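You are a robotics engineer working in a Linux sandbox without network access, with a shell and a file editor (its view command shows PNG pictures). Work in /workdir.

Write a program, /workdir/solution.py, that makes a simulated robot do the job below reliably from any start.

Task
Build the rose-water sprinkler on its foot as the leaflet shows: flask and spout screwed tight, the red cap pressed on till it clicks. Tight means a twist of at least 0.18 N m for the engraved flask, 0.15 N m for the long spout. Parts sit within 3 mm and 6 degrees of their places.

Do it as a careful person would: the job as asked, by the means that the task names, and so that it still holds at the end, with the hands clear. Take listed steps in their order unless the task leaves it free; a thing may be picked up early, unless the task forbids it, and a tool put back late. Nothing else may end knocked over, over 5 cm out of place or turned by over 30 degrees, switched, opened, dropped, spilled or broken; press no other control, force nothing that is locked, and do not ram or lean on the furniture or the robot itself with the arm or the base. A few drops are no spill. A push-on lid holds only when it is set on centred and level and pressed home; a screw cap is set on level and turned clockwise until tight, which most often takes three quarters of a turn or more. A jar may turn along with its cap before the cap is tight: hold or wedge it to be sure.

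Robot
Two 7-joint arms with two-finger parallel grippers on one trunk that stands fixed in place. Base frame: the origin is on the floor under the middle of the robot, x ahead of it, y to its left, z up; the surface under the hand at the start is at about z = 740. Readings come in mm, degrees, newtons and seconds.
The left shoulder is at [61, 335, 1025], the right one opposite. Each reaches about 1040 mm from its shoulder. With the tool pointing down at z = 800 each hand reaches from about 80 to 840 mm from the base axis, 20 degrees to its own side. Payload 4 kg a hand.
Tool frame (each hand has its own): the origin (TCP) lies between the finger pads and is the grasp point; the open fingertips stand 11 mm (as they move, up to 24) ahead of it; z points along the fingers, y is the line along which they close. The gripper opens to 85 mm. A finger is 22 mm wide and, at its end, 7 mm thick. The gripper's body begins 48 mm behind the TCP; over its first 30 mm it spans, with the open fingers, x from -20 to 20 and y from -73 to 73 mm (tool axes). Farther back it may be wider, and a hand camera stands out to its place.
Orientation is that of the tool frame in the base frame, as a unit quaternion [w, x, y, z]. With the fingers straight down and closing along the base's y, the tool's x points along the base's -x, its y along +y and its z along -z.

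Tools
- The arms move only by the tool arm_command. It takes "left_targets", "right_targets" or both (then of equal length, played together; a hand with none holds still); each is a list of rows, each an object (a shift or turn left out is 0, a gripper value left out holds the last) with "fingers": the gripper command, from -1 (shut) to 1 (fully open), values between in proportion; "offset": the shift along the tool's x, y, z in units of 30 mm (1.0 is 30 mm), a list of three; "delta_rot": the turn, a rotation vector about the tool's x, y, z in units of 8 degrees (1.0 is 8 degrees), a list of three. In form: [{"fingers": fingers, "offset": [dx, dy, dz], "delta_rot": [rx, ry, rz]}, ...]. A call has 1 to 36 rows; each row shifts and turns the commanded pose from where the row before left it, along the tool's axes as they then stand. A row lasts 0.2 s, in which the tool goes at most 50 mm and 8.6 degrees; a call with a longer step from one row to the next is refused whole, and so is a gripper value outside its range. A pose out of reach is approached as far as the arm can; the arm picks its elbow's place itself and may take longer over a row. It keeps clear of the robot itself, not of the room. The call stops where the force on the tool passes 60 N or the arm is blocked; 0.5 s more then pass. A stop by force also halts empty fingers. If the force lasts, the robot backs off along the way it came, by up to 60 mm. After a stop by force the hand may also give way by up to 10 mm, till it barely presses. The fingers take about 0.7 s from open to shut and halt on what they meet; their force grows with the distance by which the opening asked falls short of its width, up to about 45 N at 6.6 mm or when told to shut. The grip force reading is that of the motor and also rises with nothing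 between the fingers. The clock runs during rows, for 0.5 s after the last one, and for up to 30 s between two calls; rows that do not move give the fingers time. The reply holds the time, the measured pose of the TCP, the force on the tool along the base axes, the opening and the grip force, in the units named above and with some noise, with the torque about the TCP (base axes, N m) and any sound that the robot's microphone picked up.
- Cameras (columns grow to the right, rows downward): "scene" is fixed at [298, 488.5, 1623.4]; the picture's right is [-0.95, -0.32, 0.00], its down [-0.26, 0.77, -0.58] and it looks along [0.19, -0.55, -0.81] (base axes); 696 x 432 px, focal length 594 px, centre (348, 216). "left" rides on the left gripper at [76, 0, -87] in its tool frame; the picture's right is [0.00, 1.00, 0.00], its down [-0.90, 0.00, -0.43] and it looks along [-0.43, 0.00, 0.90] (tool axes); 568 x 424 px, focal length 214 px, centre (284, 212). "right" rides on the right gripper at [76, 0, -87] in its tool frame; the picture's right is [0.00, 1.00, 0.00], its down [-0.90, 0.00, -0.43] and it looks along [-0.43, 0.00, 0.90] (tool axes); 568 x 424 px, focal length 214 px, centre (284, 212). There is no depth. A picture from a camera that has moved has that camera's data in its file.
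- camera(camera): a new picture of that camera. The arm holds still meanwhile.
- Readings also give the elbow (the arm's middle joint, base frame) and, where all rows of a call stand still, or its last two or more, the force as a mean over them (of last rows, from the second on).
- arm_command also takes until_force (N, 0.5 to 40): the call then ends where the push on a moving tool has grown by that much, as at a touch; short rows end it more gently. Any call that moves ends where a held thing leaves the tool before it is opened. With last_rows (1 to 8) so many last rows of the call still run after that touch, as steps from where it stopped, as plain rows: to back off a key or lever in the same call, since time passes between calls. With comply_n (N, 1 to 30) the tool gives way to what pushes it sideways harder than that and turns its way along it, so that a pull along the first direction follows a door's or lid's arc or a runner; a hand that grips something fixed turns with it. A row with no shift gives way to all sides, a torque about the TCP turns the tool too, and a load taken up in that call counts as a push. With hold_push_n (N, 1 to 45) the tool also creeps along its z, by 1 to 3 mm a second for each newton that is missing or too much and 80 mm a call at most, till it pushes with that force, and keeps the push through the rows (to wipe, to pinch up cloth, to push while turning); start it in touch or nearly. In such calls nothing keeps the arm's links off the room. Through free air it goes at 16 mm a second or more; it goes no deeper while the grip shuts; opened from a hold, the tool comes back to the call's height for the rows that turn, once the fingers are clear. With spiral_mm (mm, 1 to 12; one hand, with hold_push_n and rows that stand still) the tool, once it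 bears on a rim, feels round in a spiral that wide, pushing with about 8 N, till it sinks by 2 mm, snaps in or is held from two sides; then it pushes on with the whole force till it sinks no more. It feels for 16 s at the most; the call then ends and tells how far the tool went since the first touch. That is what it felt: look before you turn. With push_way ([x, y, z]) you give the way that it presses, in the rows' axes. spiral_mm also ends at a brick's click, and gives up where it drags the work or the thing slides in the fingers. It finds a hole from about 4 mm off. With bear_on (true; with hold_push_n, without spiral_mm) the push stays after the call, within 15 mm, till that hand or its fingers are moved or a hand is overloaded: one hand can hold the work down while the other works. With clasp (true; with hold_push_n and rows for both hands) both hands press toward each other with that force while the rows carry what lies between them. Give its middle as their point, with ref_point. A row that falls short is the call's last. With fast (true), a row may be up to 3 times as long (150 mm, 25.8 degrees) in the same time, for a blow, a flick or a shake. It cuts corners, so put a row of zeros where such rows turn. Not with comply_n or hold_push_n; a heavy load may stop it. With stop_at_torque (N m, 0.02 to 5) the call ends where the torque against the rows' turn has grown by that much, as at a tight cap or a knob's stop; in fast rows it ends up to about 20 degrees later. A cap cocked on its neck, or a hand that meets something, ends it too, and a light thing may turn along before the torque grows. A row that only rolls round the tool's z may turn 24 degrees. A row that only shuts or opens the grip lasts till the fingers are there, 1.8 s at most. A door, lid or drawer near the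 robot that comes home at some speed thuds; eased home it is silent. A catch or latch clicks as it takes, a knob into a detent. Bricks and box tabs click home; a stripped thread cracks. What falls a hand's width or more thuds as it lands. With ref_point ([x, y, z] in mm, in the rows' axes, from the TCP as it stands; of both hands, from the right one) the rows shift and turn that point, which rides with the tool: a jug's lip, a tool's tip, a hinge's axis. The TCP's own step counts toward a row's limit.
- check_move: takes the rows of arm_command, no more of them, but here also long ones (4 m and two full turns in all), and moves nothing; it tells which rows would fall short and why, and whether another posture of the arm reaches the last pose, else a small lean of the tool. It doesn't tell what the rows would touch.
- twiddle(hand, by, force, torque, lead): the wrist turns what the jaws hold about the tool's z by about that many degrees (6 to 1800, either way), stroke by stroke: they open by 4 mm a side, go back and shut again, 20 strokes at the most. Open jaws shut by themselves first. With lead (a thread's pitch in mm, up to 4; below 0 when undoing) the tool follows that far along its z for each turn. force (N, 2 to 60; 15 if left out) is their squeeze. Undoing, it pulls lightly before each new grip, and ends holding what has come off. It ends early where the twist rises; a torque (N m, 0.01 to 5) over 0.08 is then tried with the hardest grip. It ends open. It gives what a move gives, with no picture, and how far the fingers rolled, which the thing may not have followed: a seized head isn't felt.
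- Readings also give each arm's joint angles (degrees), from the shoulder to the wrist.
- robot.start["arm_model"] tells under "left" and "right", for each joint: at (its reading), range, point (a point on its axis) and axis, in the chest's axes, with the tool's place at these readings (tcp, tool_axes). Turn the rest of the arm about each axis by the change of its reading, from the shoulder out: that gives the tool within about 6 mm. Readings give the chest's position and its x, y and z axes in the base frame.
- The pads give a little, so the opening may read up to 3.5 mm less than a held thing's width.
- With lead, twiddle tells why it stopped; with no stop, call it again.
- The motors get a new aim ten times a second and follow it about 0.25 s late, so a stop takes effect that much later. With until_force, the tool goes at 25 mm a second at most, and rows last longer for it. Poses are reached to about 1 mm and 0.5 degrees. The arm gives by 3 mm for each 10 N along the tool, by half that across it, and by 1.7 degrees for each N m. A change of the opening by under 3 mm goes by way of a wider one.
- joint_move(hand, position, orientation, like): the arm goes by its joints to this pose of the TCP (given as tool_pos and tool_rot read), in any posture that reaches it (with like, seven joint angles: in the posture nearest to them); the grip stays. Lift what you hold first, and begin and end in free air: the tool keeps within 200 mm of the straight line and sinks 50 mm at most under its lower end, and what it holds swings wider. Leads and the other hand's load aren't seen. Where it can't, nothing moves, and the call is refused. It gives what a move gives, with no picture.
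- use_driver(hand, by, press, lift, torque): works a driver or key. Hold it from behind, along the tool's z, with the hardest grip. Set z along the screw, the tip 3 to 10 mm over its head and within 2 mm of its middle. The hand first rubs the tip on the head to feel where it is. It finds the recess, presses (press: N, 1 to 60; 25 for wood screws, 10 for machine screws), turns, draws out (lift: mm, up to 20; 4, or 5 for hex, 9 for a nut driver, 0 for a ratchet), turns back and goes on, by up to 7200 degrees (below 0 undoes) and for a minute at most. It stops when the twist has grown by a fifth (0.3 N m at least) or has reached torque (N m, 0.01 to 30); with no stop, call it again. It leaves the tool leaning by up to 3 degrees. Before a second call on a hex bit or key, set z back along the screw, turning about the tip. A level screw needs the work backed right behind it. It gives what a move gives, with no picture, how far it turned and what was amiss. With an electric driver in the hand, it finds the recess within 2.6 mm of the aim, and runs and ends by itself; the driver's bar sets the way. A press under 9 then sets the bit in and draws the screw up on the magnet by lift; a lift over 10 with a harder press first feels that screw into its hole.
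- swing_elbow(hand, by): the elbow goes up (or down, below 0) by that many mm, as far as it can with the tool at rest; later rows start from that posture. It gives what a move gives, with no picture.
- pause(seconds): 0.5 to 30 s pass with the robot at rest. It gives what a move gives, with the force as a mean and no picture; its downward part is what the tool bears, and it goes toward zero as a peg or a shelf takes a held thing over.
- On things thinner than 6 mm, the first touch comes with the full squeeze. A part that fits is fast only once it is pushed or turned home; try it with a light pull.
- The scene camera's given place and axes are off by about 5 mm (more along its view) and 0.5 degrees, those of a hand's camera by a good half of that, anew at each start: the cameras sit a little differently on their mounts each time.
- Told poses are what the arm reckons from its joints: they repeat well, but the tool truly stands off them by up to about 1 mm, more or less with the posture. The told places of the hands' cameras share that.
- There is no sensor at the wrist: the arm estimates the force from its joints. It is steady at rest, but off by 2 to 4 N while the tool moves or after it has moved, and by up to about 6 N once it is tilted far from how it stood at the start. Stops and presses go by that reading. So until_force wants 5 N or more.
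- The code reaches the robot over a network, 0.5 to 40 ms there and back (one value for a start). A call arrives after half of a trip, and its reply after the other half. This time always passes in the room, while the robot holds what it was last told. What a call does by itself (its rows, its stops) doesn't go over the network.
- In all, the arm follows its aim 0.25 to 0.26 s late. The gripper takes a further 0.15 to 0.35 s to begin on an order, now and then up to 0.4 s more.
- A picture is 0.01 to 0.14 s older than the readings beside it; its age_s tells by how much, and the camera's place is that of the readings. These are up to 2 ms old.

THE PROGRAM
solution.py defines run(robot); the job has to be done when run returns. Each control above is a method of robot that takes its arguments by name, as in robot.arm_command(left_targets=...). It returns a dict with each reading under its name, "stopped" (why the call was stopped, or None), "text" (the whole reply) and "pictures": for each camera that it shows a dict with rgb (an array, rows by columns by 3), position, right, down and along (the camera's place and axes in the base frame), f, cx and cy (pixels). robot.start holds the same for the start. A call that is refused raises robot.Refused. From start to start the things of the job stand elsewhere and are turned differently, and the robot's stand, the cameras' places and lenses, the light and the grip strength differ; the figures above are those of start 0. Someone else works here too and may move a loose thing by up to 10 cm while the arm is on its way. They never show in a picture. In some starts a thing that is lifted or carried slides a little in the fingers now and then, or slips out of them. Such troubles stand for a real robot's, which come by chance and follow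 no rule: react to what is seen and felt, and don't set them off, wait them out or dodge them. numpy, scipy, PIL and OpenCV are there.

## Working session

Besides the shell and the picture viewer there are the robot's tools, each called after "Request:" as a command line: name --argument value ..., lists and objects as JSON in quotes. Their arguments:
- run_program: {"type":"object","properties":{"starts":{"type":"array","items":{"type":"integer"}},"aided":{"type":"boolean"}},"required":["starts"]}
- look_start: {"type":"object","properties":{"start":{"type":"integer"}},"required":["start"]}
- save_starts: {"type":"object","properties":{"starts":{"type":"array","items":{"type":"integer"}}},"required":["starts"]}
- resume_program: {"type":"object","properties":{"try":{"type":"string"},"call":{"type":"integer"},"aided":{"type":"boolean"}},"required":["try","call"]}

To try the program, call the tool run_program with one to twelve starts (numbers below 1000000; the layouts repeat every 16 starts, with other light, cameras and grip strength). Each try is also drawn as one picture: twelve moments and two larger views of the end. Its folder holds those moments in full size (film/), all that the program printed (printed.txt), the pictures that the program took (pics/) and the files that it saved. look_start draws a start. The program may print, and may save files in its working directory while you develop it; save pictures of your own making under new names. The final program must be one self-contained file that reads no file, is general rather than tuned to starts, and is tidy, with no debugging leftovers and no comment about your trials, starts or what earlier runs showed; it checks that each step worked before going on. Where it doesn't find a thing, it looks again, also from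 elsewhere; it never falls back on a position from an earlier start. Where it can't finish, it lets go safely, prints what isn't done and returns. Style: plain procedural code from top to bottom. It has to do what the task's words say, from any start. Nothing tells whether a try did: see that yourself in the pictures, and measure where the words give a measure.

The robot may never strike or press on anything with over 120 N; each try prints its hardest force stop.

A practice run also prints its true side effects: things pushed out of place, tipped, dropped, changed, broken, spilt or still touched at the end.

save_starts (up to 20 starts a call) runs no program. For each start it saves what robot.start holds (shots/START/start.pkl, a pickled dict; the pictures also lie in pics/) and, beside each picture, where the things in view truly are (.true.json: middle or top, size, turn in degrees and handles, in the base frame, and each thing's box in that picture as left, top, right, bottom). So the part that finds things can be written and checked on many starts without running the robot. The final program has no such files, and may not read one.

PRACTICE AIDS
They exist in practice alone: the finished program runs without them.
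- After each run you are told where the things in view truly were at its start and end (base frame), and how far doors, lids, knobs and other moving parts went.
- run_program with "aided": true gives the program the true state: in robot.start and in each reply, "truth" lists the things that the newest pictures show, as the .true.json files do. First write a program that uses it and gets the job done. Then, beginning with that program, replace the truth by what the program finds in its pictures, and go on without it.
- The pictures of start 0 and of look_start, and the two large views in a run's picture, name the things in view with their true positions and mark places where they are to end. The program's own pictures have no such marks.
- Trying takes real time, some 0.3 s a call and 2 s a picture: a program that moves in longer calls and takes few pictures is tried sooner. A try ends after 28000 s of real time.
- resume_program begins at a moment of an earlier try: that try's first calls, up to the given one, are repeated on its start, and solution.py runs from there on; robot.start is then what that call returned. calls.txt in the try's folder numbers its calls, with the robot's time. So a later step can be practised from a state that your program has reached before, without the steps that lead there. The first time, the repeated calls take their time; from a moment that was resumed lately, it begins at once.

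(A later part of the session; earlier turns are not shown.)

```bash
cd /workdir; cat src/b_kin.py src/c_view.py src/dev.py
```

```text
# ---------------------------------------------------------------- geometry and kinematics

def turn(axis, degrees):
    """Rotation matrices about an axis, for one angle or an array of them."""
    return Rotation.from_rotvec(np.radians(np.multiply.outer(degrees, np.asarray(axis, float)))).as_matrix()


def unit(v):
    return v / np.maximum(np.linalg.norm(v, axis=-1, keepdims=True), 1e-9)


def angle_between(a, b):
    return np.degrees(np.arccos(np.clip(np.sum(a * b, axis=-1), -1, 1)))


def turn_onto(a, b):
    """The least rotation that takes direction a to direction b."""
    return turn(unit(np.cross(a, b) + [1e-7, 0, 0]), angle_between(a, b))


def tool_axes(yaw, pitch=0.0):
    """The tool pointing down, leaned about its closing line by pitch and turned about the vertical by yaw."""
    return turn(UP, yaw) @ turn([0, 1, 0], pitch) @ DOWN


def read_arm(start, hand):
    """Link lengths and joint ranges of one arm."""
    model = start["arm_model"][hand]
    points = start["chest position"] + np.array(model["point"] + [model["tcp"]]) @ np.array(start["chest axes"])
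    shoulder = np.array([points[0][0], points[0][1], points[1][2]])
    lengths = np.linalg.norm(np.diff(points[[1, 3, 5, 7]], axis=0), axis=1)
    return SimpleNamespace(shoulder=shoulder, upper=lengths[0], fore=lengths[1], hand=lengths[2],
                           side=np.sign(shoulder[1]), range=np.array(model["range"]))


def forward(arm, joints):
    """Tool places and axes for rows of joint angles."""
    spin, bend = [0, 0, arm.side], [0, 1, 0]
    upper = turn(spin, -joints[:, 0]) @ turn(bend, joints[:, 1]) @ turn(spin, joints[:, 2])
    fore = upper @ turn(bend, joints[:, 3])
    axes = fore @ turn(spin, joints[:, 4]) @ turn(bend, joints[:, 5]) @ turn(spin, joints[:, 6] + 180)
    return arm.shoulder + arm.upper * upper[..., 2] + arm.fore * fore[..., 2] + arm.hand * axes[..., 2], axes


def spin_bend_spin(m, sign):
    """Angles about z, y and z that make up the rotations m; sign is that of the bend."""
    return np.degrees([np.arctan2(sign * m[:, 1, 2], sign * m[:, 0, 2]), sign * np.arccos(np.clip(m[:, 2, 2], -1, 1)),
                       np.arctan2(sign * m[:, 2, 1], -sign * m[:, 2, 0])])


def postures(arm, places, axes, near=None):
    """The most comfortable joint angles for each tool pose, and their cost (infinite if out of reach)."""
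    line = places - arm.hand * axes[..., 2] - arm.shoulder
    span = np.linalg.norm(line, axis=1, keepdims=True)
    along = line / span
    above = unit(UP - along * along[:, 2:])
    outward = arm.side * np.cross(above, along)
    cosine = np.clip((arm.upper ** 2 + span ** 2 - arm.fore ** 2) / (2 * arm.upper * span), -1, 0.9999)
    best, least = np.zeros((len(places), 7)), np.full(len(places), np.inf)
    for swivel in (-30, -15, 0, 15, 30, 45, 60):
        lift = np.cos(np.radians(swivel)) * above + np.sin(np.radians(swivel)) * outward
        upper = cosine * along + np.sqrt(1 - cosine ** 2) * lift
        fore = unit(line - arm.upper * upper)
        hinge = unit(np.cross(upper, fore))
        shoulder = spin_bend_spin(np.stack([np.cross(hinge, upper), hinge, upper], -1), 1)
        wrist_turn = np.stack([np.cross(hinge, fore), hinge, fore], 1) @ axes @ turn(UP, 180.0)
        for sign in (1, -1):
            wrist = spin_bend_spin(wrist_turn, sign)
            joints = np.stack([-arm.side * shoulder[0], shoulder[1], arm.side * shoulder[2], angle_between(upper, fore),
                               arm.side * wrist[0], wrist[1], arm.side * wrist[2]], 1)
            room = np.minimum(joints - arm.range[:, 0], arm.range[:, 1] - joints)
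            cost = abs(swivel - 15) / 40 + (np.clip(1 - room / 35, 0, 1) ** 2).sum(1) * 3
            cost += (joints[:, [0, 2, 4]] ** 2).sum(1) / 120 ** 2 + np.clip(1 - abs(joints[:, [1, 5]]) / 25, 0, 1).sum(1)
            if near is not None:
                cost += np.linalg.norm(joints - near, axis=1) / 80
            cost[(room.min(1) < 7) | (joints[:, 3] < 18)] = np.inf
            better = cost < least
            best[better], least[better] = joints[better], cost[better]
    return best, least


# ---------------------------------------------------------------- keeping clear of things

MAP_CORNER = np.array([100.0, -800.0])
MAP_CELL = 2.0
MAP_SHAPE = (500, 800)
MARGINS = (2, 4, 8, 12, 18, 26)


def tip_reach(width):
    """How far the fingertips stand ahead of the TCP; they swing on links 57 mm long."""
    return 24.3 - 57.15 * (1 - np.sqrt(1 - (width / 114.3 - 0.103) ** 2))


def box_points(x, y, z, step=9.0):
    """Points over the faces of a box, given its three ranges."""
    ticks = [np.linspace(a, b, max(2, int(np.ceil(abs(b - a) / step)) + 1)) for a, b in (x, y, z)]
    grid = np.stack(np.meshgrid(*ticks, indexing="ij"), -1)
    on_face = np.ones(grid.shape[:3], bool)
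    on_face[1:-1, 1:-1, 1:-1] = False
    return grid[on_face]


def hand_points(opening, closed_to=None):
    """Points over the hand in the tool frame, each with the height it is to keep above what is under it."""
    closed_to = opening if closed_to is None else closed_to
    tip, half = tip_reach(closed_to), opening / 2
    finger = np.vstack([box_points((-11, 11), (closed_to / 2, half + 7), (tip, tip - 5)),
                        box_points((-11, 11), (half, half + 13), (tip - 6, tip - 38))])
    links = np.vstack([box_points((-18, 18), (half, half + 30), (tip - 42, -50)),
                       box_points((-20, 20), (0, 58 + 0.18 * opening), (-50, -95))])
    around = np.radians(np.arange(0, 360, 15))
    wrist = [[r * np.cos(a), r * np.sin(a), -z] for z in range(98, 360, 14) for a in around
             for r in [40 if z < 240 else 50]]
    body = np.vstack([links, links * [1, -1, 1], wrist,
                      box_points((66, 99), (-17, 17), (-82, -118)), box_points((40, 66), (-8, 8), (-104, -130)),
                      box_points((-62, -28), (-20, 20), (-82, -121)), box_points((40, 85), (-48, 48), (-143, -172), 13)])
    fingers = np.vstack([finger, finger * [1, -1, 1]])
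    return np.vstack([np.c_[fingers, np.full(len(fingers), 0.8)], np.c_[body, np.full(len(body), 6.0)]])


def map_places():
    """The x and y of every cell of the height map."""
    return MAP_CORNER + MAP_CELL * np.moveaxis(np.indices(MAP_SHAPE), 0, -1)


def disc(radius):
    size = int(2 * radius / MAP_CELL) | 1
    return cv2.getStructuringElement(cv2.MORPH_ELLIPSE, (size, size))


def widened(heights):
    """The height map, widened sideways by each of the margins."""
    return [cv2.dilate(heights.astype(np.float32), disc(margin)) for margin in MARGINS]


def clearance(maps, points, places, axes):
    """For each tool pose, the widest margin that the points keep from all things (0 if none)."""
    result = np.zeros(len(places))
    for first in range(0, len(places), 200):
        batch = slice(first, first + 200)
        world = places[batch, None] + points[:, :3] @ axes[batch].transpose(0, 2, 1)
        cells = np.clip(np.rint((world[..., :2] - MAP_CORNER) / MAP_CELL).astype(int), 0, np.array(MAP_SHAPE) - 1)
        lowest = world[..., 2] - points[:, 3]
        for margin, heights in zip(MARGINS, maps):
            result[batch][(lowest >= heights[cells[..., 0], cells[..., 1]]).all(1)] = margin
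    return result


# ---------------------------------------------------------------- moving

def tool_pose(job, hand):
    w, x, y, z = job.now[hand + "_tool_rot"]
    return np.array(job.now[hand + "_tool_pos"], float), Rotation.from_quat([x, y, z, w]).as_matrix()


def send(job, hand, rows, **options):
    """Plays rows on one arm. True if nothing stopped them."""
    job.aim[hand] = None
    for first in range(0, len(rows), 36):
        job.now = job.robot.arm_command(**{hand + "_targets": rows[first:first + 36]}, **options)
        job.clicked |= any(line.startswith("heard") and ("snap" in line or "click" in line) for line in job.now["text"].splitlines())
        if job.now["stopped"]:
            log('   stopped', extra(job.now))  #DEV
            return False
    return True


def follow(job, hand, poses, step, **options):
    """Moves the tool straight from pose to pose, by at most step in a row. True if it got to the last."""
    place0, axes0 = job.aim[hand] or tool_pose(job, hand)
    rows = []
    for place, axes in poses:
        swing = Rotation.from_matrix(axes0.T @ axes).as_rotvec(degrees=True)
        count = int(max(np.linalg.norm(place - place0) / step, np.linalg.norm(swing) / 7)) + 1
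        rows += [{"offset": list((place - place0) @ axes0 @ turn(swing, i / count) / count / 30),
                  "delta_rot": list(swing / count / 8)} for i in range(count)]
        place0, axes0 = place, axes
    if not send(job, hand, rows, **options):
        return False
    reached, turned = tool_pose(job, hand)
    if np.linalg.norm(reached - place0) < 4 and abs(turned - axes0).max() < 0.05:
        job.aim[hand] = (np.array(place0, float), axes0)
    else: log('   short', reached - place0, abs(turned - axes0).max(), extra(job.now))  #DEV
    return job.aim[hand] is not None


def move(job, hand, place, axes=None, step=30.0, **options):
    return follow(job, hand, [(place, tool_pose(job, hand)[1] if axes is None else axes)], step, **options)


def set_fingers(job, hand, opening):
    """Sets the opening (0 shuts with full force) and returns the width that the fingers came to."""
    aim = job.aim[hand]
    send(job, hand, [{"fingers": float(np.clip(opening / 42.5 - 1, -1, 1))}])
    job.aim[hand] = aim
    return job.now[hand + "_width"]


def raised(arm, place, axes, level):
    """The place lifted to a level, and drawn toward the shoulder where the arm would not reach it."""
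    place = np.array([place[0], place[1], max(place[2], level)])
    wrist = place - arm.hand * axes[:, 2] - arm.shoulder
    most = np.sqrt(max((arm.upper + arm.fore - 14) ** 2 - wrist[2] ** 2, 0))
    place[:2] -= unit(wrist[:2]) * max(np.linalg.norm(wrist[:2]) - most, 0)
    return place


def travel(job, hand, place, axes, maps, points):
    """Takes the tool to a pose in free air, lifting it over what stands between. True if it got there."""
    arm = job.arms[hand]
    place0, axes0 = tool_pose(job, hand)
    joints0 = np.array(job.now[hand + "_joint angles"])
    joints = postures(arm, place[None], axes[None], joints0)[0][0]
    share = np.linspace(0, 1, 25)[:, None]
    for level in np.arange(min(place0[2], place[2]), 1130, 25):
        leave = raised(arm, place0, axes0, level) if level > place0[2] + 1 else place0
        arrive = raised(arm, place, axes, level) if level > place[2] + 1 else place
        (first, last), costs = postures(arm, np.array([leave, arrive]), np.array([axes0, axes]), np.array([joints0, joints]))
        if leave is place0 or not np.isfinite(costs[0]):
            first = joints0
        if not np.isfinite(costs[1]):
            continue
        places, turns = forward(arm, first + share * (last - first))
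        places += (1 - share) * (leave - places[0]) + share * (arrive - places[-1])
        if clearance(maps, points + [0, 0, 0, 12], places, turns).min() < 18:
            continue
        if leave is not place0 and not move(job, hand, leave):
            if job.now["stopped"]:
                return False
            continue
        x, y, z, w = Rotation.from_matrix(axes).as_quat()
        try:
            job.now = job.robot.joint_move(hand=hand, position=arrive.tolist(), orientation=[w, x, y, z], like=last.tolist())
        except job.robot.Refused as refusal:
            log('refused', refusal)  #DEV
            return False
        log('travel', hand, arrive, place, 'want', last, 'got', job.now[hand + '_joint angles'], job.now['time'], job.now['stopped'])  #DEV
        job.aim[hand] = None if job.now["stopped"] else (arrive, axes)
        return not job.now["stopped"] and (arrive is place or move(job, hand, place, axes))
    log('no way', hand, place)  #DEV
    return False



def low_way(job, hand, place, axes, maps, points):
    """The lowest clear way to a pose that the arm can follow without changing its posture: its cost and its poses."""
    arm, joints0, place0 = job.arms[hand], np.array(job.now[hand + "_joint angles"]), tool_pose(job, hand)[0]
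    share, steps = np.linspace(0, 1, 21)[:, None], np.arange(21)
    joints = joints0 + share * (postures(arm, place[None], axes[None], joints0)[0][0] - joints0)
    turns = np.concatenate([forward(arm, joints[:-1])[1], [axes]])
    best = np.inf, []
    for bulge in (0, 50, -50, 100, -100):
        places = place0 + share * (place - place0) + bulge * np.sin(np.pi * share) * unit(np.cross(UP, place - place0))
        places[1:-1, 2] = min(place0[2], place[2])
        blocked = steps
        while len(blocked):
            blocked = blocked[clearance(maps, points + [0, 0, 0, 10], places[blocked], turns[blocked]) < 12]
            places[blocked, 2] += 8
        places[:, 2] = (places[:, 2] - 20 * np.maximum(abs(steps - steps[:, None]) - 1, 0)).max(1)
        found, costs = postures(arm, places, turns, joints)
        cost = (places[:, 2].mean() - min(place0[2], place[2])) / 15 + abs(bulge) / 100
        if cost < best[0] and np.isfinite(costs[1:]).all() and abs(found - joints)[1:].max() < 70:
            best = cost, [*zip(places, turns), (place, axes)]
    return best


# ---------------------------------------------------------------- pictures

# A tone is a pixel's log(red / green), log(green / blue) and log brightness.
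GAMMA = 2.2
TO_TONES = np.array([[1, 0, 1 / 3], [-1, 1, 1 / 3], [0, -1, 1 / 3]], np.float32) / GAMMA
WOOD_TONE = np.array([0.23, 0.38, 4.9], np.float32)
EDGE_WEIGHTS = np.diag([1.0, 1.0, 0.5])


def light_of(picture, gains=1.0):
    """The picture in linear light, slightly smoothed."""
    return cv2.GaussianBlur((picture["rgb"].astype(np.float32) * np.float32(gains) + 6) ** GAMMA, (0, 0), 0.7)


def white_balance(picture):
    """Gains for red, green and blue that give the table's wood its usual tone."""
    tones = np.log(light_of(picture)).reshape(-1, 3) @ TO_TONES
    red, yellow, light = tones.T
    wood = tones[(red > 0.1) & (red < 0.42) & (yellow > np.maximum(red, 0.2)) & (yellow < 0.8) & (light > 4)]
    if len(wood) < 2000:
        return np.ones(3)
    return np.exp((WOOD_TONE - np.median(wood, axis=0)) @ np.linalg.inv(TO_TONES) / GAMMA)


def ramp(values, none, full):
    return np.clip((values - none) / (full - none), 0, 1)


def colour_maps(tones):
    """How well each pixel suits each colour of the parts, and the bare table or board."""
    red, yellow, light = np.moveaxis(tones, -1, 0)
    ground = cv2.morphologyEx(light, cv2.MORPH_OPEN, np.ones((5, 5)))
    lines = cv2.GaussianBlur(light - ground, (0, 0), 2.5)
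    grey = ramp(red, 0.5, 0.38) * ramp(yellow, 0.65, 0.5) * ramp(red + yellow, -0.3, -0.1)
    dark = grey * np.maximum(ramp(ground, 4.1, 3.7), ramp(red + yellow, 0.55, 0.4) * ramp(ground, 5.0, 4.7))
    scales = grey * ramp(ground, 5.1, 4.7) * ramp(lines, 0.06, 0.16)
    amber = ramp(yellow, 0.52, 0.7)
    brass = np.maximum(amber * ramp(red, 0.75, 0.5), ramp(light, 5.3, 5.45))
    wood = ramp(abs(red - 0.26), 0.16, 0.11) * ramp(abs(yellow - 0.4), 0.19, 0.14) * (1 - scales) * (1 - dark)
    return {"amber": amber, "brass": brass, "flutes": brass, "red": ramp(red, 0.7, 0.85) * ramp(red - yellow, 0, 0.3),
            "blue": ramp(red + yellow, 0, -0.4), "dark": dark * ramp(lines, 0.35, 0.15), "hole": ramp(light, 4.9, 4.2),
            "black": ramp(light, 3.9, 3.4), "scales": scales, "bare": np.maximum(wood, board_red(tones) * (red < 0.8))}


def board_red(tones):
    red, yellow = tones[..., 0], tones[..., 1]
    return (red - yellow > 0.1) & (red > 0.25) & (tones[..., 2] > 3.2)


def camera_pose(view, mount=None):
    """The camera's place and axes, corrected by the shift and turn with which it sits on its mount."""
    mount = view.camera.mount if mount is None else mount
    return view.place + view.axes @ mount[:3], view.axes @ Rotation.from_rotvec(mount[3:], degrees=True).as_matrix()


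def project(view, points, mount=None):
    place, axes = camera_pose(view, mount)
    local = (points - place) @ axes
    return view.centre + view.focal * local[..., :2] / np.maximum(local[..., 2:], 1.0)


def sample(image, pixels):
    """The image's values at a table of pixel places; zero outside it."""
    pixels = np.clip(np.atleast_2d(pixels), -9, 9999).astype(np.float32)
    values = cv2.remap(image, pixels.reshape(-1, *pixels.shape[-2:]), None, cv2.INTER_LINEAR)
    return values.reshape(pixels.shape[:-1] + image.shape[2:])


def laid_flat(view, image, heights):
    """An image of the view as it lies on the height map's cells at those heights."""
    return sample(image.astype(np.float32), project(view, np.dstack([map_places(), np.zeros(MAP_SHAPE) + heights])))


def new_view(job, hand, picture):
    """A hand camera's picture with its tones and a mask of what the hand does not hide."""
    view = SimpleNamespace(camera=job.cameras[hand], place=np.array(picture["position"], float), focal=picture["f"],
                           axes=np.array([picture["right"], picture["down"], picture["along"]], float).T,
                           centre=np.array([picture["cx"], picture["cy"]]) - 0.5)
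    view.light = light_of(picture, view.camera.gains)
    view.tones = np.log(view.light) @ TO_TONES
    view.colours = colour_maps(view.tones)
    view.open = np.zeros(view.tones.shape[:2], np.float32)
    view.open[2:-2, 2:-2] = 1
    place, axes = tool_pose(job, hand)
    half = job.now[hand + "_width"] / 2
    tip = tip_reach(2 * half)
    boxes = [[(-12, 12), (half, half + 9), (tip + 1, tip - 38)], [(-18, 18), (half - 4, half + 30), (tip - 40, -62)],
             [(-20, 20), (0, 75), (-48, -95)]]
    for box in boxes:
        for side in (1, -1):
            pixels = project(view, place + box_points(*box, 200) * [1, side, 1] @ axes.T)
            cv2.fillConvexPoly(view.open, cv2.convexHull(np.rint(pixels).astype(np.int32)), 0)
    return view


def find_edges(view, points, tangents, reach, weights, inlaid=None):
    """Seeks the strongest change of tone across a model's outline, near each of its points.

    Returns the edges' pixels, the outline's normals there and the edges' strengths. With one row of
    weights only a rise of that mix of tones toward the outline's right counts. At inlaid points the
    edge is the first bright line from the left.
    """
    pixels = project(view, points)
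    along = unit(project(view, points + 0.1 * tangents) - pixels)
    normals = along[:, ::-1] * [-1, 1]
    offsets = np.arange(-reach - 1.5, reach + 1.6, 0.5)
    lines = pixels[:, None] + offsets[:, None] * normals[:, None]
    light = sum(sample(view.light, lines + shift * along[:, None]) for shift in (-1, 0, 1)) + 1
    if inlaid is not None:
        light[inlaid] = np.maximum.accumulate(light[inlaid], axis=1)
    change = (light[:, 4:] - light[:, :-4]) / light.mean(1, keepdims=True) @ TO_TONES @ np.transpose(weights)
    change = np.maximum(change[..., 0], 0) if len(weights) == 1 else np.linalg.norm(change, axis=-1)
    free = sample(view.open, lines) > 0.99
    peaks = (change[:, 1:-1] >= change[:, :-2]) & (change[:, 1:-1] > change[:, 2:]) & free[:, :-6] & free[:, 6:]
    merit = peaks * np.sqrt(change[:, 1:-1]) * np.exp(-0.5 * (offsets[3:-3] / reach) ** 2)
    rows, best = np.arange(len(pixels)), merit.argmax(1)
    before, peak, after = (change[rows, best + k] for k in range(3))
    shift = offsets[best + 3] + np.clip(0.25 * (after - before) / np.maximum(2 * peak - before - after, 1e-6), -0.5, 0.5)
    return pixels + shift[:, None] * normals, normals, peak * (merit[rows, best] > 0) * free[:, len(offsets) // 2]


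# ---------------------------------------------------------------- the board and the cameras' mounts

def search_board(views):
    """The pose of the red board with the socket in it, roughly; None if the views do not show it."""
    votes = sum(laid_flat(view, view.open * (2.0 * board_red(view.tones) - 1), BOARD_Z) for view in views)
    inner, outer, socket = (cv2.boxFilter(np.clip(votes, -1, 1), -1, tuple(int(2 * h / MAP_CELL) | 1 for h in half[::-1]),
                                          normalize=False, borderType=cv2.BORDER_CONSTANT)
                            for half in (RED_HALF, RED_HALF + 40, (42, 42)))
    match = (2 * inner - outer - 4 * socket) / (4 * RED_HALF.prod() / MAP_CELL ** 2)
    cell = np.unravel_index(match.argmax(), MAP_SHAPE)
    return np.append(map_places()[cell], np.zeros(3)) if match[cell] > 0.6 and socket[cell] < 0 else None


def board_frame(board):
    """The middle of the board's top and its axes; a board's pose is its x, y and rotation vector."""
    return np.array([board[0], board[1], BOARD_Z]), Rotation.from_rotvec(board[2:], degrees=True).as_matrix()


def board_outline(eye):
    """Points and tangents along which the red of the board ends as seen from the eye, all in the board's frame."""
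    rim = np.array([[1, 1], [1, -1], [-1, -1], [-1, 1]]) * RED_HALF
    socket = turn(UP, np.arange(0, 360, 60))[:, :2, 0] * SOCKET_RADIUS
    points, tangents = [], []
    for corners, count in ((rim, 24), (socket, 10)):
        for a, b in zip(corners, np.roll(corners, -1, 0)):
            far_wall = corners is socket and (eye[:2] - a) @ (a + b) < 0
            points.append(np.c_[a + np.linspace(0.08, 0.92, count)[:, None] * (b - a), np.full(count, SOCKET_HEIGHT * far_wall)])
            tangents.append(np.tile(np.append(unit(b - a), 0), (count, 1)))
    return np.vstack(points), np.vstack(tangents)


def fit_board(views, board, reaches, calibrate=False):
    """Fits the board's pose to its edges in the views of one camera, and that camera's mount too if asked.

    Returns the pose and how many of the edge points agree with it, for each view.
    """
    camera, start, tilt = views[0].camera, board, 0.5 if calibrate else 0.02
    for reach in reaches:
        middle, axes = board_frame(board)
        found = []
        for view in views:
            points, tangents = board_outline((camera_pose(view)[0] - middle) @ axes)
            pixels, normals, strength = find_edges(view, middle + points @ axes.T, tangents @ axes.T, reach, [[1, -1, 0]])
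            keep = (strength > 0.1) & board_red(sample(view.tones, pixels + 3 * normals))
            trust = np.where(np.linalg.norm(points, axis=1) < 60, 1.0, 0.5)
            found.append((view, points[keep], pixels[keep], (normals * trust[:, None])[keep]))

        def misses(values):
            middle, axes = board_frame(values[:5])
            mount = values[5:] if calibrate else camera.mount
            errors = [np.sum((project(view, middle + points @ axes.T, mount) - pixels) * normals, 1)
                      for view, points, pixels, normals in found]
            return np.concatenate(errors + [(values[:5] - start) / [50, 50, tilt, tilt, 20], mount / [10, 10, 10, 1, 1, 1]])

        fit = least_squares(misses, np.append(board, camera.mount if calibrate else []), loss="cauchy", f_scale=reach / 8)
        board = fit.x[:5]
        if calibrate:
            camera.mount = fit.x[5:]
    fit_board.last = (fit.fun[:-11], found)  #DEV
    return board, np.sum(abs(fit.fun[:-11]) < 0.5) / len(views)


import pickle as _pk, os as _os
np.set_printoptions(precision=1, suppress=True, linewidth=200)
_LOG = open('log.txt', 'w')
def log(*a):
    print(*a, file=_LOG, flush=True)
_N = [0]
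_T = {}
def _upd(tr):
    for t in tr or []: _T[t['name']] = t
def keep(job, hand, reply):
    _N[0] += 1
    _os.makedirs('data', exist_ok=True)
    pic = dict(reply['pictures'][hand]); pic['png'] = cv2.imencode('.png', pic.pop('rgb'))[1]
    _upd(reply.get('truth'))
    cam = job.cameras.get(hand)
    _pk.dump(dict(hand=hand, pic=pic, truth=reply.get('truth'), pose=tool_pose(job, hand), width=job.now[hand + '_width'], time=job.now['time'],
                  camera=cam, board=job.board, loose=job.loose, built=len(job.stack)), open('data/%03d.pkl' % _N[0], 'wb'))
    log('pic', _N[0], hand, 't', job.now['time'])
def begin(job):
    for h in HANDS: keep(job, h, job.robot.start)
    _upd(job.robot.start.get('truth'))
def extra(r):
    keys = ('time', '_tool_', '_force:', '_moment', '_width', '_joint angles', '_elbow', 'chest', 'joints allow', 'mean force')
    return ' | '.join(l[:150] for l in r['text'].split('\n') if not any(k in l.split(':')[0] + ':' for k in keys))
def told(job, part, pose):
    if pose is None: return 'None'
    s = 'mid %s tilt %.0f az %.0f merit %.2f' % (pose.place + pose.axis * part.height / 2, angle_between(pose.axis, UP), np.degrees(np.arctan2(pose.axis[1], pose.axis[0])), pose.merit)
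    t = _T.get(part.name)
    return s + (' TRUE %s tilt %s' % (t['centre'], t['tilt']) if t else '')
def true_hold(job, hand, part, hold):
    t = _T.get(part.name)
    if not t: return ''
    p, R = tool_pose(job, hand)
    return 'err %s tilt %s' % ((np.array(t['centre']) - p) @ R - hold.place - hold.frame[:, 2] * part.height / 2, t['tilt'])
def true_turn(job, hand, part):
    if 'truth' not in job.robot.start: return ''
    _upd(job.robot.camera(camera=hand).get('truth'))
    t = _T.get(part.name)
    return 'TRUE', t['centre'], 'yaw', t['yaw'], 'tilt', t['tilt'], 'flask yaw', _T['engraved flask']['yaw']
```

```bash
cd /workdir; cat src/d_parts.py src/e_look.py
```

```text
# ---------------------------------------------------------------- finding the parts

def frame_about(axis, toward):
    """Rows x, y, z of a frame whose z is the axis and whose x leans toward the given direction."""
    side = unit(np.cross(axis, toward) + [1e-6, 2e-6, 0])
    return np.array([np.cross(side, axis), side, axis])


def radius_at(part, heights):
    side = part.profile[np.argmax(part.profile[:, 0] > 0) - 1:]
    return np.interp(heights, side[:, 0], side[:, 1], left=0, right=0)


def part_points(part, step=9.0):
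    """Points over a part's surface, in its own frame."""
    lengths = np.append(0, np.cumsum(np.linalg.norm(np.diff(part.profile, axis=0), axis=1)))
    along = np.union1d(lengths, np.arange(0, lengths[-1], step))
    heights, radii = (np.interp(along, lengths, column)[:, None, None] for column in part.profile.T)
    return (radii * turn(UP, np.arange(0, 360, 15))[:, :, 0] + heights * UP).reshape(-1, 3)


def unhidden(part, points, eye):
    """Which points of a part, in its own frame, the part does not hide from the eye."""
    steps = points[:, None] + np.geomspace(2, 90, 24)[:, None] * unit(eye - points)[:, None]
    return (np.linalg.norm(steps[..., :2], axis=-1) > radius_at(part, steps[..., 2]) - 0.3).all(1)


def seen_shape(part, pose, view):
    """What shows of a part: its outline and colour borders as points and tangents, and its faces.

    The faces come as points, the areas that they stand for in the picture, and their colours.
    """
    eye = camera_pose(view)[0] - pose.place
    frame = frame_about(pose.axis, eye)
    eye = frame @ eye
    z, r = part.profile.T
    dz, dr = np.diff(z), np.diff(r)
    angles = np.arange(0, 360, 10)
    outward = turn(UP, angles)[:, :, 0]
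    facing = dz[:, None] * (outward @ eye - r[:-1, None]) - (dr * (eye[2] - z[:-1]))[:, None]
    front = facing > 0
    vague, scales = np.isin(part.colours, ("flutes", "scales")), part.colours == "scales"
    border = (part.colours[1:] != part.colours[:-1])[:, None] & front[1:] & front[:-1]
    ridge = ((dz[1:] * dr[:-1] > dr[1:] * dz[:-1]) & ~(vague[1:] & vague[:-1]))[:, None] & (front[1:] != front[:-1])
    k, j = np.nonzero((border | ridge) & (np.arange(36) % np.ceil(12 / r[1:-1, None]) == 0))
    points = [r[k + 1, None] * outward[j] + z[k + 1, None] * UP]
    tangents = [np.cross(UP, outward[j]) * np.where(scales[k], 1, -1)[:, None]]
    inlaid = (scales[k] | scales[k + 1]) & border[k, j]
    for k in np.nonzero(front.any(1) & ~front.all(1) & ~vague)[0]:
        grazing = np.degrees(np.arccos(np.clip((r[k] + dr[k] * (eye[2] - z[k]) / dz[k]) / eye[0], -1, 1)))
        count = int(np.hypot(dz[k], dr[k]) / 2.5 + 0.6)
        for out in turn(UP, [grazing, -grazing])[:, :, 0]:
            along = dr[k] * out + dz[k] * UP
            points.append(r[k] * out + z[k] * UP + (np.arange(count)[:, None] + 0.5) / max(count, 1) * along)
            tangents.append(np.tile(unit(along), (count, 1)))
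    points, tangents = np.vstack(points), np.vstack(tangents)
    inlaid, shown = np.pad(inlaid, (0, len(points) - len(inlaid))), unhidden(part, points, eye)
    k, j = np.nonzero(front)
    share = 0.2 + 0.3 * (j % 3)
    faces = (r[k] + share * dr[k])[:, None] * outward[j] + (z[k] + share * dz[k])[:, None] * UP
    areas = facing[k, j] * (r[k] + share * dr[k]) * unhidden(part, faces, eye)
    return SimpleNamespace(points=points[shown] @ frame, tangents=tangents[shown] @ frame, inlaid=inlaid[shown],
                           faces=faces @ frame, areas=areas, colours=part.colours[k])


def fit_pose(part, pose, views, reaches, sway, rise):
    """Draws a part's pose onto the edges in the views.

    sway and rise are how far its axis may be expected to turn and its height to change.
    """
    first, middle = pose, part.core
    prior = np.diag(3 / np.array([50, 50, rise, sway, sway]))
    for reach in reaches:
        across = frame_about(pose.axis, UP)[:2]
        rows, errors, counts = [], [], []
        for view in views:
            shape = seen_shape(part, pose, view)
            points = pose.place + shape.points
            edges, normals, strength = find_edges(view, points, shape.tangents, reach, EDGE_WEIGHTS, shape.inlaid)
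            pixels, lever = project(view, points), shape.points - middle * pose.axis
            moves = list(np.eye(3)) + [np.cross(np.radians(a), lever) for a in across]
            slopes = np.stack([np.sum((project(view, points + 0.1 * m) - pixels) * normals, 1) * 10 for m in moves], 1)
            trust = ramp(strength, 0.04, 0.25)
            rows.append(np.c_[slopes, trust])
            errors.append(np.sum((edges - pixels) * normals, 1))
            counts.append(sample(view.open, pixels) > 0.99)
        (slopes, trust), errors = np.hsplit(np.vstack(rows), [5]), np.concatenate(errors)
        drift = pose.place + middle * pose.axis - first.place - middle * first.axis
        wanted = -prior @ np.append(drift, np.degrees(across @ np.cross(first.axis, pose.axis)))
        step = np.zeros(5)
        for scale in (reach, reach / 2, reach / 4, reach / 4):
            weights = np.sqrt(trust[:, 0]) / (1 + ((errors - slopes @ step) / scale) ** 2)
            step = np.linalg.lstsq(np.vstack([slopes * weights[:, None], prior]), np.append(errors * weights, wanted), rcond=None)[0]
        axis = Rotation.from_rotvec(step[3:] @ across, degrees=True).apply(pose.axis)
        pose = SimpleNamespace(place=pose.place + step[:3] + middle * (pose.axis - axis), axis=axis)
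    pose.support = np.sum(trust[:, 0] * np.exp(-(errors - slopes @ step) ** 2)) / max(np.concatenate(counts).sum(), 20)
    return pose


def outline_match(part, pose, view, way):
    """How well a part's outline lies on edges of its colours in the view, counting most what a shift along the way would move."""
    shape = seen_shape(part, pose, view)
    points = pose.place + shape.points
    edges, normals, strength = find_edges(view, points, shape.tangents, 2, EDGE_WEIGHTS, shape.inlaid)
    pixels = project(view, points)
    coloured = np.max([sample(view.colours[name], pixels + side * normals) for name in part.marks for side in (-2.5, 2.5)], axis=0)
    weights = abs(np.sum((project(view, points + way) - pixels) * normals, 1)) + 1e-6
    return np.average(coloured * ramp(strength, 0.04, 0.25) * np.exp(-np.sum((edges - pixels) ** 2, 1) / 1.5), weights=weights)


def colour_match(part, pose, views):
    """How well the views show the part's colours where that pose puts them, from 0 to 1."""
    matched, total = 0.0, 0.0
    for view in views:
        shape = seen_shape(part, pose, view)
        pixels = project(view, pose.place + shape.faces)
        shares = shape.areas / shape.areas.sum() * sample(view.open, pixels)
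        for colour in set(shape.colours):
            area = shares * (shape.colours == colour)
            weight = np.sqrt(area.sum())
            matched += area @ sample(view.colours[colour], pixels) / max(weight, 1e-6)
            total += weight
    return matched / max(total, 0.8)


def ground(job, places):
    """The height of the table, the board or its socket under places."""
    middle, axes = board_frame(job.board)
    local = (places[..., :2] - middle[:2]) @ axes[:2, :2]
    socket = abs(local @ turn(UP, [30, 90, 150])[:, :2, 0].T).max(-1) < SOCKET_RADIUS * np.cos(np.pi / 6)
    return np.where((abs(local) < BOARD_HALF).all(-1), BOARD_Z + SOCKET_HEIGHT * socket, TABLE_Z)


def likely_places(job, part, views):
    """Where patches of the part's colours and size show with bare ground round them, the best first."""
    heights = ground(job, map_places()) + part.core
    layers = sum(laid_flat(view, np.dstack([np.max([view.colours[name] for name in part.marks], 0), view.colours[part.marks[0]],
                                            view.colours["bare"], view.open]) * view.open[..., None], heights) for view in views)
    inner, middle, outer = (cv2.filter2D(layers, -1, area / area.sum()) for area in map(disc, part.radius + np.array([0, 12, 45])))
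    inner, middle, outer = (means / (means[..., 3:] + 0.2) for means in (inner, middle, outer))
    merit = (np.minimum(inner[..., 0], 4 * inner[..., 1]) - 0.4 * middle[..., 0]) * (outer[..., 2] + 0.3)
    offsets = map_places() - job.board[:2]
    merit /= 1 + np.linalg.norm(np.maximum(abs(offsets) - BOARD_HALF - 100, 0), axis=-1) / 100
    for place in [job.board] + job.ruled_out:
        merit[np.linalg.norm(map_places() - place[:2], axis=-1) < 36] = 0
    places = []
    while merit.max() > 0.15 and len(places) < 4:
        cell = np.unravel_index(merit.argmax(), MAP_SHAPE)
        places.append(np.append(map_places()[cell], heights[cell]))
        log('   peak', part.name, places[-1], '%.2f' % merit.max())  #DEV
        merit[np.linalg.norm(map_places() - places[-1][:2], axis=-1) < part.radius + 12] = 0
    return places


def showing(views, point):
    """Those of the views that show a point, the nearest first."""
    views = [view for view in views if sample(view.open, project(view, point))[0] > 0.99]
    return sorted(views, key=lambda view: np.linalg.norm(view.place - point))


def judged(part, pose, views):
    pose.merit = colour_match(part, pose, views) * pose.support
    return pose


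def core_of(part, pose):
    return pose.place + part.core * pose.axis


def rested(job, part, core):
    """How a part that is the right way up rests with its core over a place; a flat one may lean down a step."""
    if part.height > part.radius:
        return SimpleNamespace(place=np.append(core[:2], ground(job, core)), axis=UP)
    around = turn(UP, np.arange(0, 360, 5))[:, :, 0]
    downhill = -unit((ground(job, core + around * (part.radius + 4)) - ground(job, core)) @ around)
    frames = turn(np.cross(UP, downhill), np.arange(0, 56, 2))
    points = (part_points(part, 1.0) - part.core * UP) @ frames.transpose(0, 2, 1)
    heights = (ground(job, core + points) - points[..., 2]).max(1)
    best = heights.argmin() if heights.min() < heights[0] - 0.8 else 0
    axis = frames[best, :, 2]
    return SimpleNamespace(place=np.append(core[:2], heights[best]) - part.core * axis, axis=axis)


def shows_flutes(pose, views):
    """Whether the top face of the cup in that pose is ribbed, as only its underside is."""
    around = turn(pose.axis, np.arange(0, 360, 3.75)) @ frame_about(pose.axis, UP)[0]
    points = pose.place + (CUP.height - 2) * pose.axis + np.array([13, 15, 17])[:, None, None] * around
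    ribs = [abs(np.fft.rfft(sample(view.tones[..., 2], project(view, points))))[:, CUP_FLUTES].mean() / len(around) for view in views]
    log('   ribs', np.array(ribs) * 1000)  #DEV
    return np.mean(ribs) > 0.014


def locate(job, part, views):
    """The pose, standing or fallen, that best explains a loose part in the views; None if none does."""
    found = []
    for core in likely_places(job, part, views):
        near = showing(views, core)[:3]
        if not near:
            continue
        reaches = np.maximum(np.array([9, 7, 5, 3, 2, 1, 1]) * near[0].focal / np.linalg.norm(near[0].place - core), 2).round()
        standing = rested(job, part, core)
        for some in (reaches[:3], reaches[2:]):
            fitted = fit_pose(part, standing, near, some, 0.5, 2)
            standing = rested(job, part, core_of(part, fitted))
        standing.merit = 1.15 * judged(part, fitted, near).merit
        standing.upturned = part is CUP and shows_flutes(standing, near)
        found.append(standing)
        for lean in part.leans:
            axes = turn(UP, np.arange(0, 360 if lean < 180 else 1, min(20, 700 / part.height))) @ turn([0, 1, 0], lean) @ UP
            guesses = sorted((SimpleNamespace(place=core - part.core * axis, axis=axis) for axis in axes),
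                             key=lambda guess: -colour_match(part, guess, near))
            fallen = [judged(part, fit_pose(part, guess, near, reaches, 15, 4), near) for guess in guesses[:3]]
            found += [pose for pose in fallen if pose.axis[2] < 0.6]
        log('   fits', ['%.0f:%.2f' % (angle_between(f.axis, UP), f.merit) for f in found[-8:]])  #DEV
    best = max(found, key=lambda pose: pose.merit, default=None)
    return best if best and best.merit > 0.2 else None


# ---------------------------------------------------------------- what stands where

def stack_pose(job, height):
    """The pose of a part that stands over the foot, at that height above the board."""
    middle, axes = board_frame(job.board)
    return SimpleNamespace(place=middle + height * axes[:, 2], axis=axes[:, 2])


def part_heights(part, pose, step=3.0):
    """A height map of one part alone."""
    along = np.arange(0, part.height + 0.1, part.height / np.ceil(part.height / step))
    centres, radii = pose.place + along[:, None] * pose.axis, radius_at(part, along)
    tops = centres[:, 2] + radii * np.linalg.norm(pose.axis[:2])
    heights = np.zeros(MAP_SHAPE, np.float32)
    for i in np.argsort(tops):
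        row, column = np.rint((centres[i, :2] - MAP_CORNER) / MAP_CELL).astype(int)
        cv2.circle(heights, (int(column), int(row)), int(radii[i] / MAP_CELL + 0.7), tops[i], -1)
    return heights


def clutter_heights(job, known):
    """Heights to allow for wherever the table has not been seen bare; beyond the board they rise like the leaflet."""
    ahead = map_places()[..., 0] - job.board[0]
    covered = (job.bare < 0.5) & (ground(job, map_places()) == TABLE_Z) & (ahead > -BOARD_HALF[0])
    covered &= cv2.dilate(known, disc(10)) == 0
    covered = cv2.morphologyEx(covered.astype(np.uint8), cv2.MORPH_OPEN, disc(7))
    covered = cv2.erode(cv2.dilate(covered, disc(40)), disc(36))
    depth = MAP_CELL * np.cumsum(covered * (ahead > BOARD_HALF[0]), axis=0)
    return TABLE_Z + covered * np.minimum(65 + 1.8 * depth, 275)


def height_maps(job, without=None, stack=True):
    """Widened height maps of all that stands on the table, less one loose part. A part that is not loose may be on the stack."""
    middle, axes = board_frame(job.board)
    loose = {part.name: part_heights(part, job.loose[part.name]) for part in PARTS if part.name in job.loose}
    layers = [ground(job, map_places()), clutter_heights(job, sum(loose.values(), np.zeros(MAP_SHAPE)))]
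    layers += [heights for name, heights in loose.items() if without is None or name != without.name]
    layers += [part_heights(PEG, SimpleNamespace(place=middle + axes[:, :2] @ place, axis=UP)) for place in PEG_PLACES]
    layers += [part_heights(part, stack_pose(job, part.seat + part.proud)) for part in job.stack if stack and part.name not in loose]
    return widened(np.max(layers, axis=0))


def pose_costs(job, hand, places, axes, maps, points, lift=0.0, loaded_at=None):
    """How awkward each tool pose is, when reached from lift above; infinite if out of reach or not clear of things.

    loaded_at gives the joint angles from which a part is carried there; these are not to change much.
    """
    arm = job.arms[hand]
    joints, costs = postures(arm, places, axes, np.array(job.now[hand + "_joint angles"] if loaded_at is None else loaded_at))
    if loaded_at is not None:
        costs += np.sum(((joints - loaded_at) / [50, 50, 50, 70, 50, 70, 120]) ** 2, axis=1)
    if lift:
        costs += postures(arm, places + lift * UP, axes, joints)[1] / 2
    wrists = places - arm.hand * axes[..., 2]
    costs[(wrists[:, 1] * arm.side < -150) | (np.linalg.norm(wrists[:, :2], axis=1) < 260)] = np.inf
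    possible = np.isfinite(costs)
    margins = clearance(maps, points, places[possible], axes[possible])
    costs[possible] += np.where(margins > 0, 24 / np.maximum(margins, 1), np.inf)
    return costs


# ---------------------------------------------------------------- looking

def take_view(job, hand):
    reply = job.robot.camera(camera=hand)  #DEV
    keep(job, hand, reply)  #DEV
    return new_view(job, hand, reply["pictures"][hand])  #DEV
    return new_view(job, hand, job.robot.camera(camera=hand)["pictures"][hand])


def note_bare(job, views):
    for view in views:
        job.bare = np.maximum(job.bare, laid_flat(view, view.colours["bare"] * view.open, ground(job, map_places())))


def go_empty(job, hand, place, axes):
    return travel(job, hand, np.array(place, float), axes, height_maps(job), hand_points(85))


def park(job, hand):
    side = job.arms[hand].side
    place = np.array([330, side * 470, 1020])
    return np.linalg.norm(tool_pose(job, hand)[0] - place) < 20 or go_empty(job, hand, place, tool_axes(side * 60))


def work_with(job, hand):
    """Gets the other hand out of the way, and takes the board's pose as this hand's camera has it."""
    parked = park(job, other_hand(hand))
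    job.board = job.cameras[hand].board
    return parked


def other_hand(hand):
    return HANDS[1 - HANDS.index(hand)]


def views_from(job, hand, stations):
    """Views from stations over the board: how far ahead of the foot, how far to the hand's side, how high, and the yaw."""
    side, views = job.arms[hand].side, []
    if job.now[hand + "_width"] < 80:
        set_fingers(job, hand, 85)
    for ahead, aside, height, yaw in stations:
        place = np.append(job.board[:2] + [ahead, side * aside], BOARD_Z + height)
        axes = tool_axes(side * yaw)
        if go_empty(job, hand, raised(job.arms[hand], place, axes, 0), axes):
            views.append(take_view(job, hand))
            note_bare(job, views[-1:])
    return views


def note_parts(job, views, parts):
    """Notes where the views show those loose parts; a faint sight does not replace a better one."""
    for part in parts:
        pose = locate(job, part, views) if views else None
        if pose and (part.name not in job.loose or pose.merit > min(job.loose[part.name].merit, 0.45)):
            job.loose[part.name] = pose
        log('noted', part.name, told(job, part, pose))  #DEV


def find_board(job):
    """Finds the board roughly, in the start's pictures or else from other places."""
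    views = []
    for hand in HANDS:
        picture = job.robot.start["pictures"][hand]
        job.cameras[hand] = SimpleNamespace(mount=np.zeros(6), gains=white_balance(picture))
        views.append(new_view(job, hand, picture))
    job.board = search_board(views)
    for ahead, aside in ((420, 150), (320, 260), (520, 200)):
        if job.board is not None:
            break
        for hand in HANDS:
            move(job, hand, np.array([ahead, job.arms[hand].side * aside, 1080.0]))
            views.append(take_view(job, hand))
        job.board = search_board(views[-4:])
    if job.board is None:
        return False
    note_bare(job, views)
    for camera in job.cameras.values():
        camera.board = job.board
    return True


def survey(job, hand):
    """Looks over the hand's side of the table, and learns from the socket how its camera sits."""
    if not work_with(job, hand):
        return False
    wide = views_from(job, hand, SURVEY_STATIONS[0])
    for extra in (0, 40, 80):
        close = views_from(job, hand, [(0, 0, height, yaw + extra) for height, yaw in ((233, 20), (133, 20), (133, 140), (133, 260))])
        if len(close) < 3:
            continue
        job.cameras[hand].mount = np.zeros(6)
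        board, agreeing = fit_board(close, job.board, (14, 8, 4, 2, 2), calibrate=True)
        log('calibrated', hand, board, agreeing, job.cameras[hand].mount)  #DEV
        if agreeing > 45:
            job.board = job.cameras[hand].board = board
            note_parts(job, wide + close, PARTS)
            return True
    return False


def refit_board(job, hand, view):
    """Takes the board's pose anew from one view, if the view shows enough of it."""
    for reaches in ((4, 2), (24, 12, 6, 3, 2)):
        board, agreeing = fit_board([view], job.board, reaches)
        log('   board', board - job.board, agreeing)  #DEV
        if agreeing > 30:
            job.board = job.cameras[hand].board = board
            return


def look_closely(job, hand, part):
    """Two views of a loose part from near by, from well different sides."""
    core, views, yaws = core_of(part, job.loose[part.name]), [], []
    if job.now[hand + "_width"] < 80:
        set_fingers(job, hand, 85)
    choices = np.array([(yaw, pitch, distance) for yaw in range(0, 360, 15) for pitch in (0, -20, 20)
                        for distance in (90, 120, 150, 190)], float)
    axes = np.array([tool_axes(yaw, pitch) for yaw, pitch, _ in choices])
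    places = core + 20 * UP - 25 * axes[..., 0] - choices[:, 2:] * axes[..., 2]
    maps, points = height_maps(job), hand_points(85)
    for _ in range(4):
        costs = pose_costs(job, hand, places, axes, maps, points + [0, 0, 0, 15]) + choices[:, 2] / 20 + abs(choices[:, 1]) / 8
        for yaw in yaws:
            costs += np.maximum(110 - abs((choices[:, 0] - yaw + 180) % 360 - 180), 0) / 10
        best = costs.argmin()
        if len(views) == 2 or not np.isfinite(costs[best]):
            break
        yaws.append(choices[best, 0])
        if travel(job, hand, places[best], axes[best], maps, points):
            views.append(take_view(job, hand))
    note_bare(job, views)
    return views


def search(job, part, attempt):
    """Looks over the whole table for a part, from other places at each attempt."""
    for hand in HANDS:
        if work_with(job, hand):
            note_parts(job, views_from(job, hand, SURVEY_STATIONS[attempt % len(SURVEY_STATIONS)]), [part])
    job.ruled_out = []
    return part.name in job.loose


def confirm(job, hand, part):
    """Looks closely at a loose part. True once it is seen well, at the place that was looked at."""
    for _ in range(3):
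        views = look_closely(job, hand, part)
        expected = core_of(part, job.loose.pop(part.name))
        pose = locate(job, part, views) if views else None
        log('close', part.name, len(views), told(job, part, pose))  #DEV
        if pose is None:
            break
        job.loose[part.name] = pose
        if pose.merit > 0.38 and colour_match(part, pose, views[-1:]) > 0.3 and np.linalg.norm(core_of(part, pose) - expected) < 40:
            note_parts(job, views, PARTS[len(job.stack) - 1:])
            return True
    job.loose.pop(part.name, None)
    job.ruled_out = [expected]
    return False


def seen_on_stack(job, hand, part, height):
    """Whether a look from above shows the part upright on the stack, at that height over the board."""
    axes = np.array([tool_axes(yaw) for yaw in range(0, 360, 15)])
    places = stack_pose(job, height + part.height + 45).place - 20 * axes[..., 0]
    if job.now[hand + "_width"] < 60:
        set_fingers(job, hand, 85)
    maps = height_maps(job)
    for _ in range(2):
        costs = pose_costs(job, hand, places, axes, maps, hand_points(85))
        best = costs.argmin()
        if np.isfinite(costs[best]) and travel(job, hand, places[best], axes[best], maps, hand_points(85)):
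            view = take_view(job, hand)
            refit_board(job, hand, view)
            wanted = stack_pose(job, height)
            pose = judged(part, fit_pose(part, wanted, [view], (6, 4, 2, 2), 2, 1), [view])
            miss = np.linalg.norm(core_of(part, pose) - core_of(part, wanted))
            log('on stack', part.name, 'miss %.1f' % miss, told(job, part, pose))  #DEV
            if pose.merit > 0.25 and miss < 4 and not (part is CUP and shows_flutes(pose, [view])):
                return True
        apart = angle_between(axes[..., 0], axes[best, :, 0]) > 80
        places, axes = places[apart], axes[apart]
    return False
```

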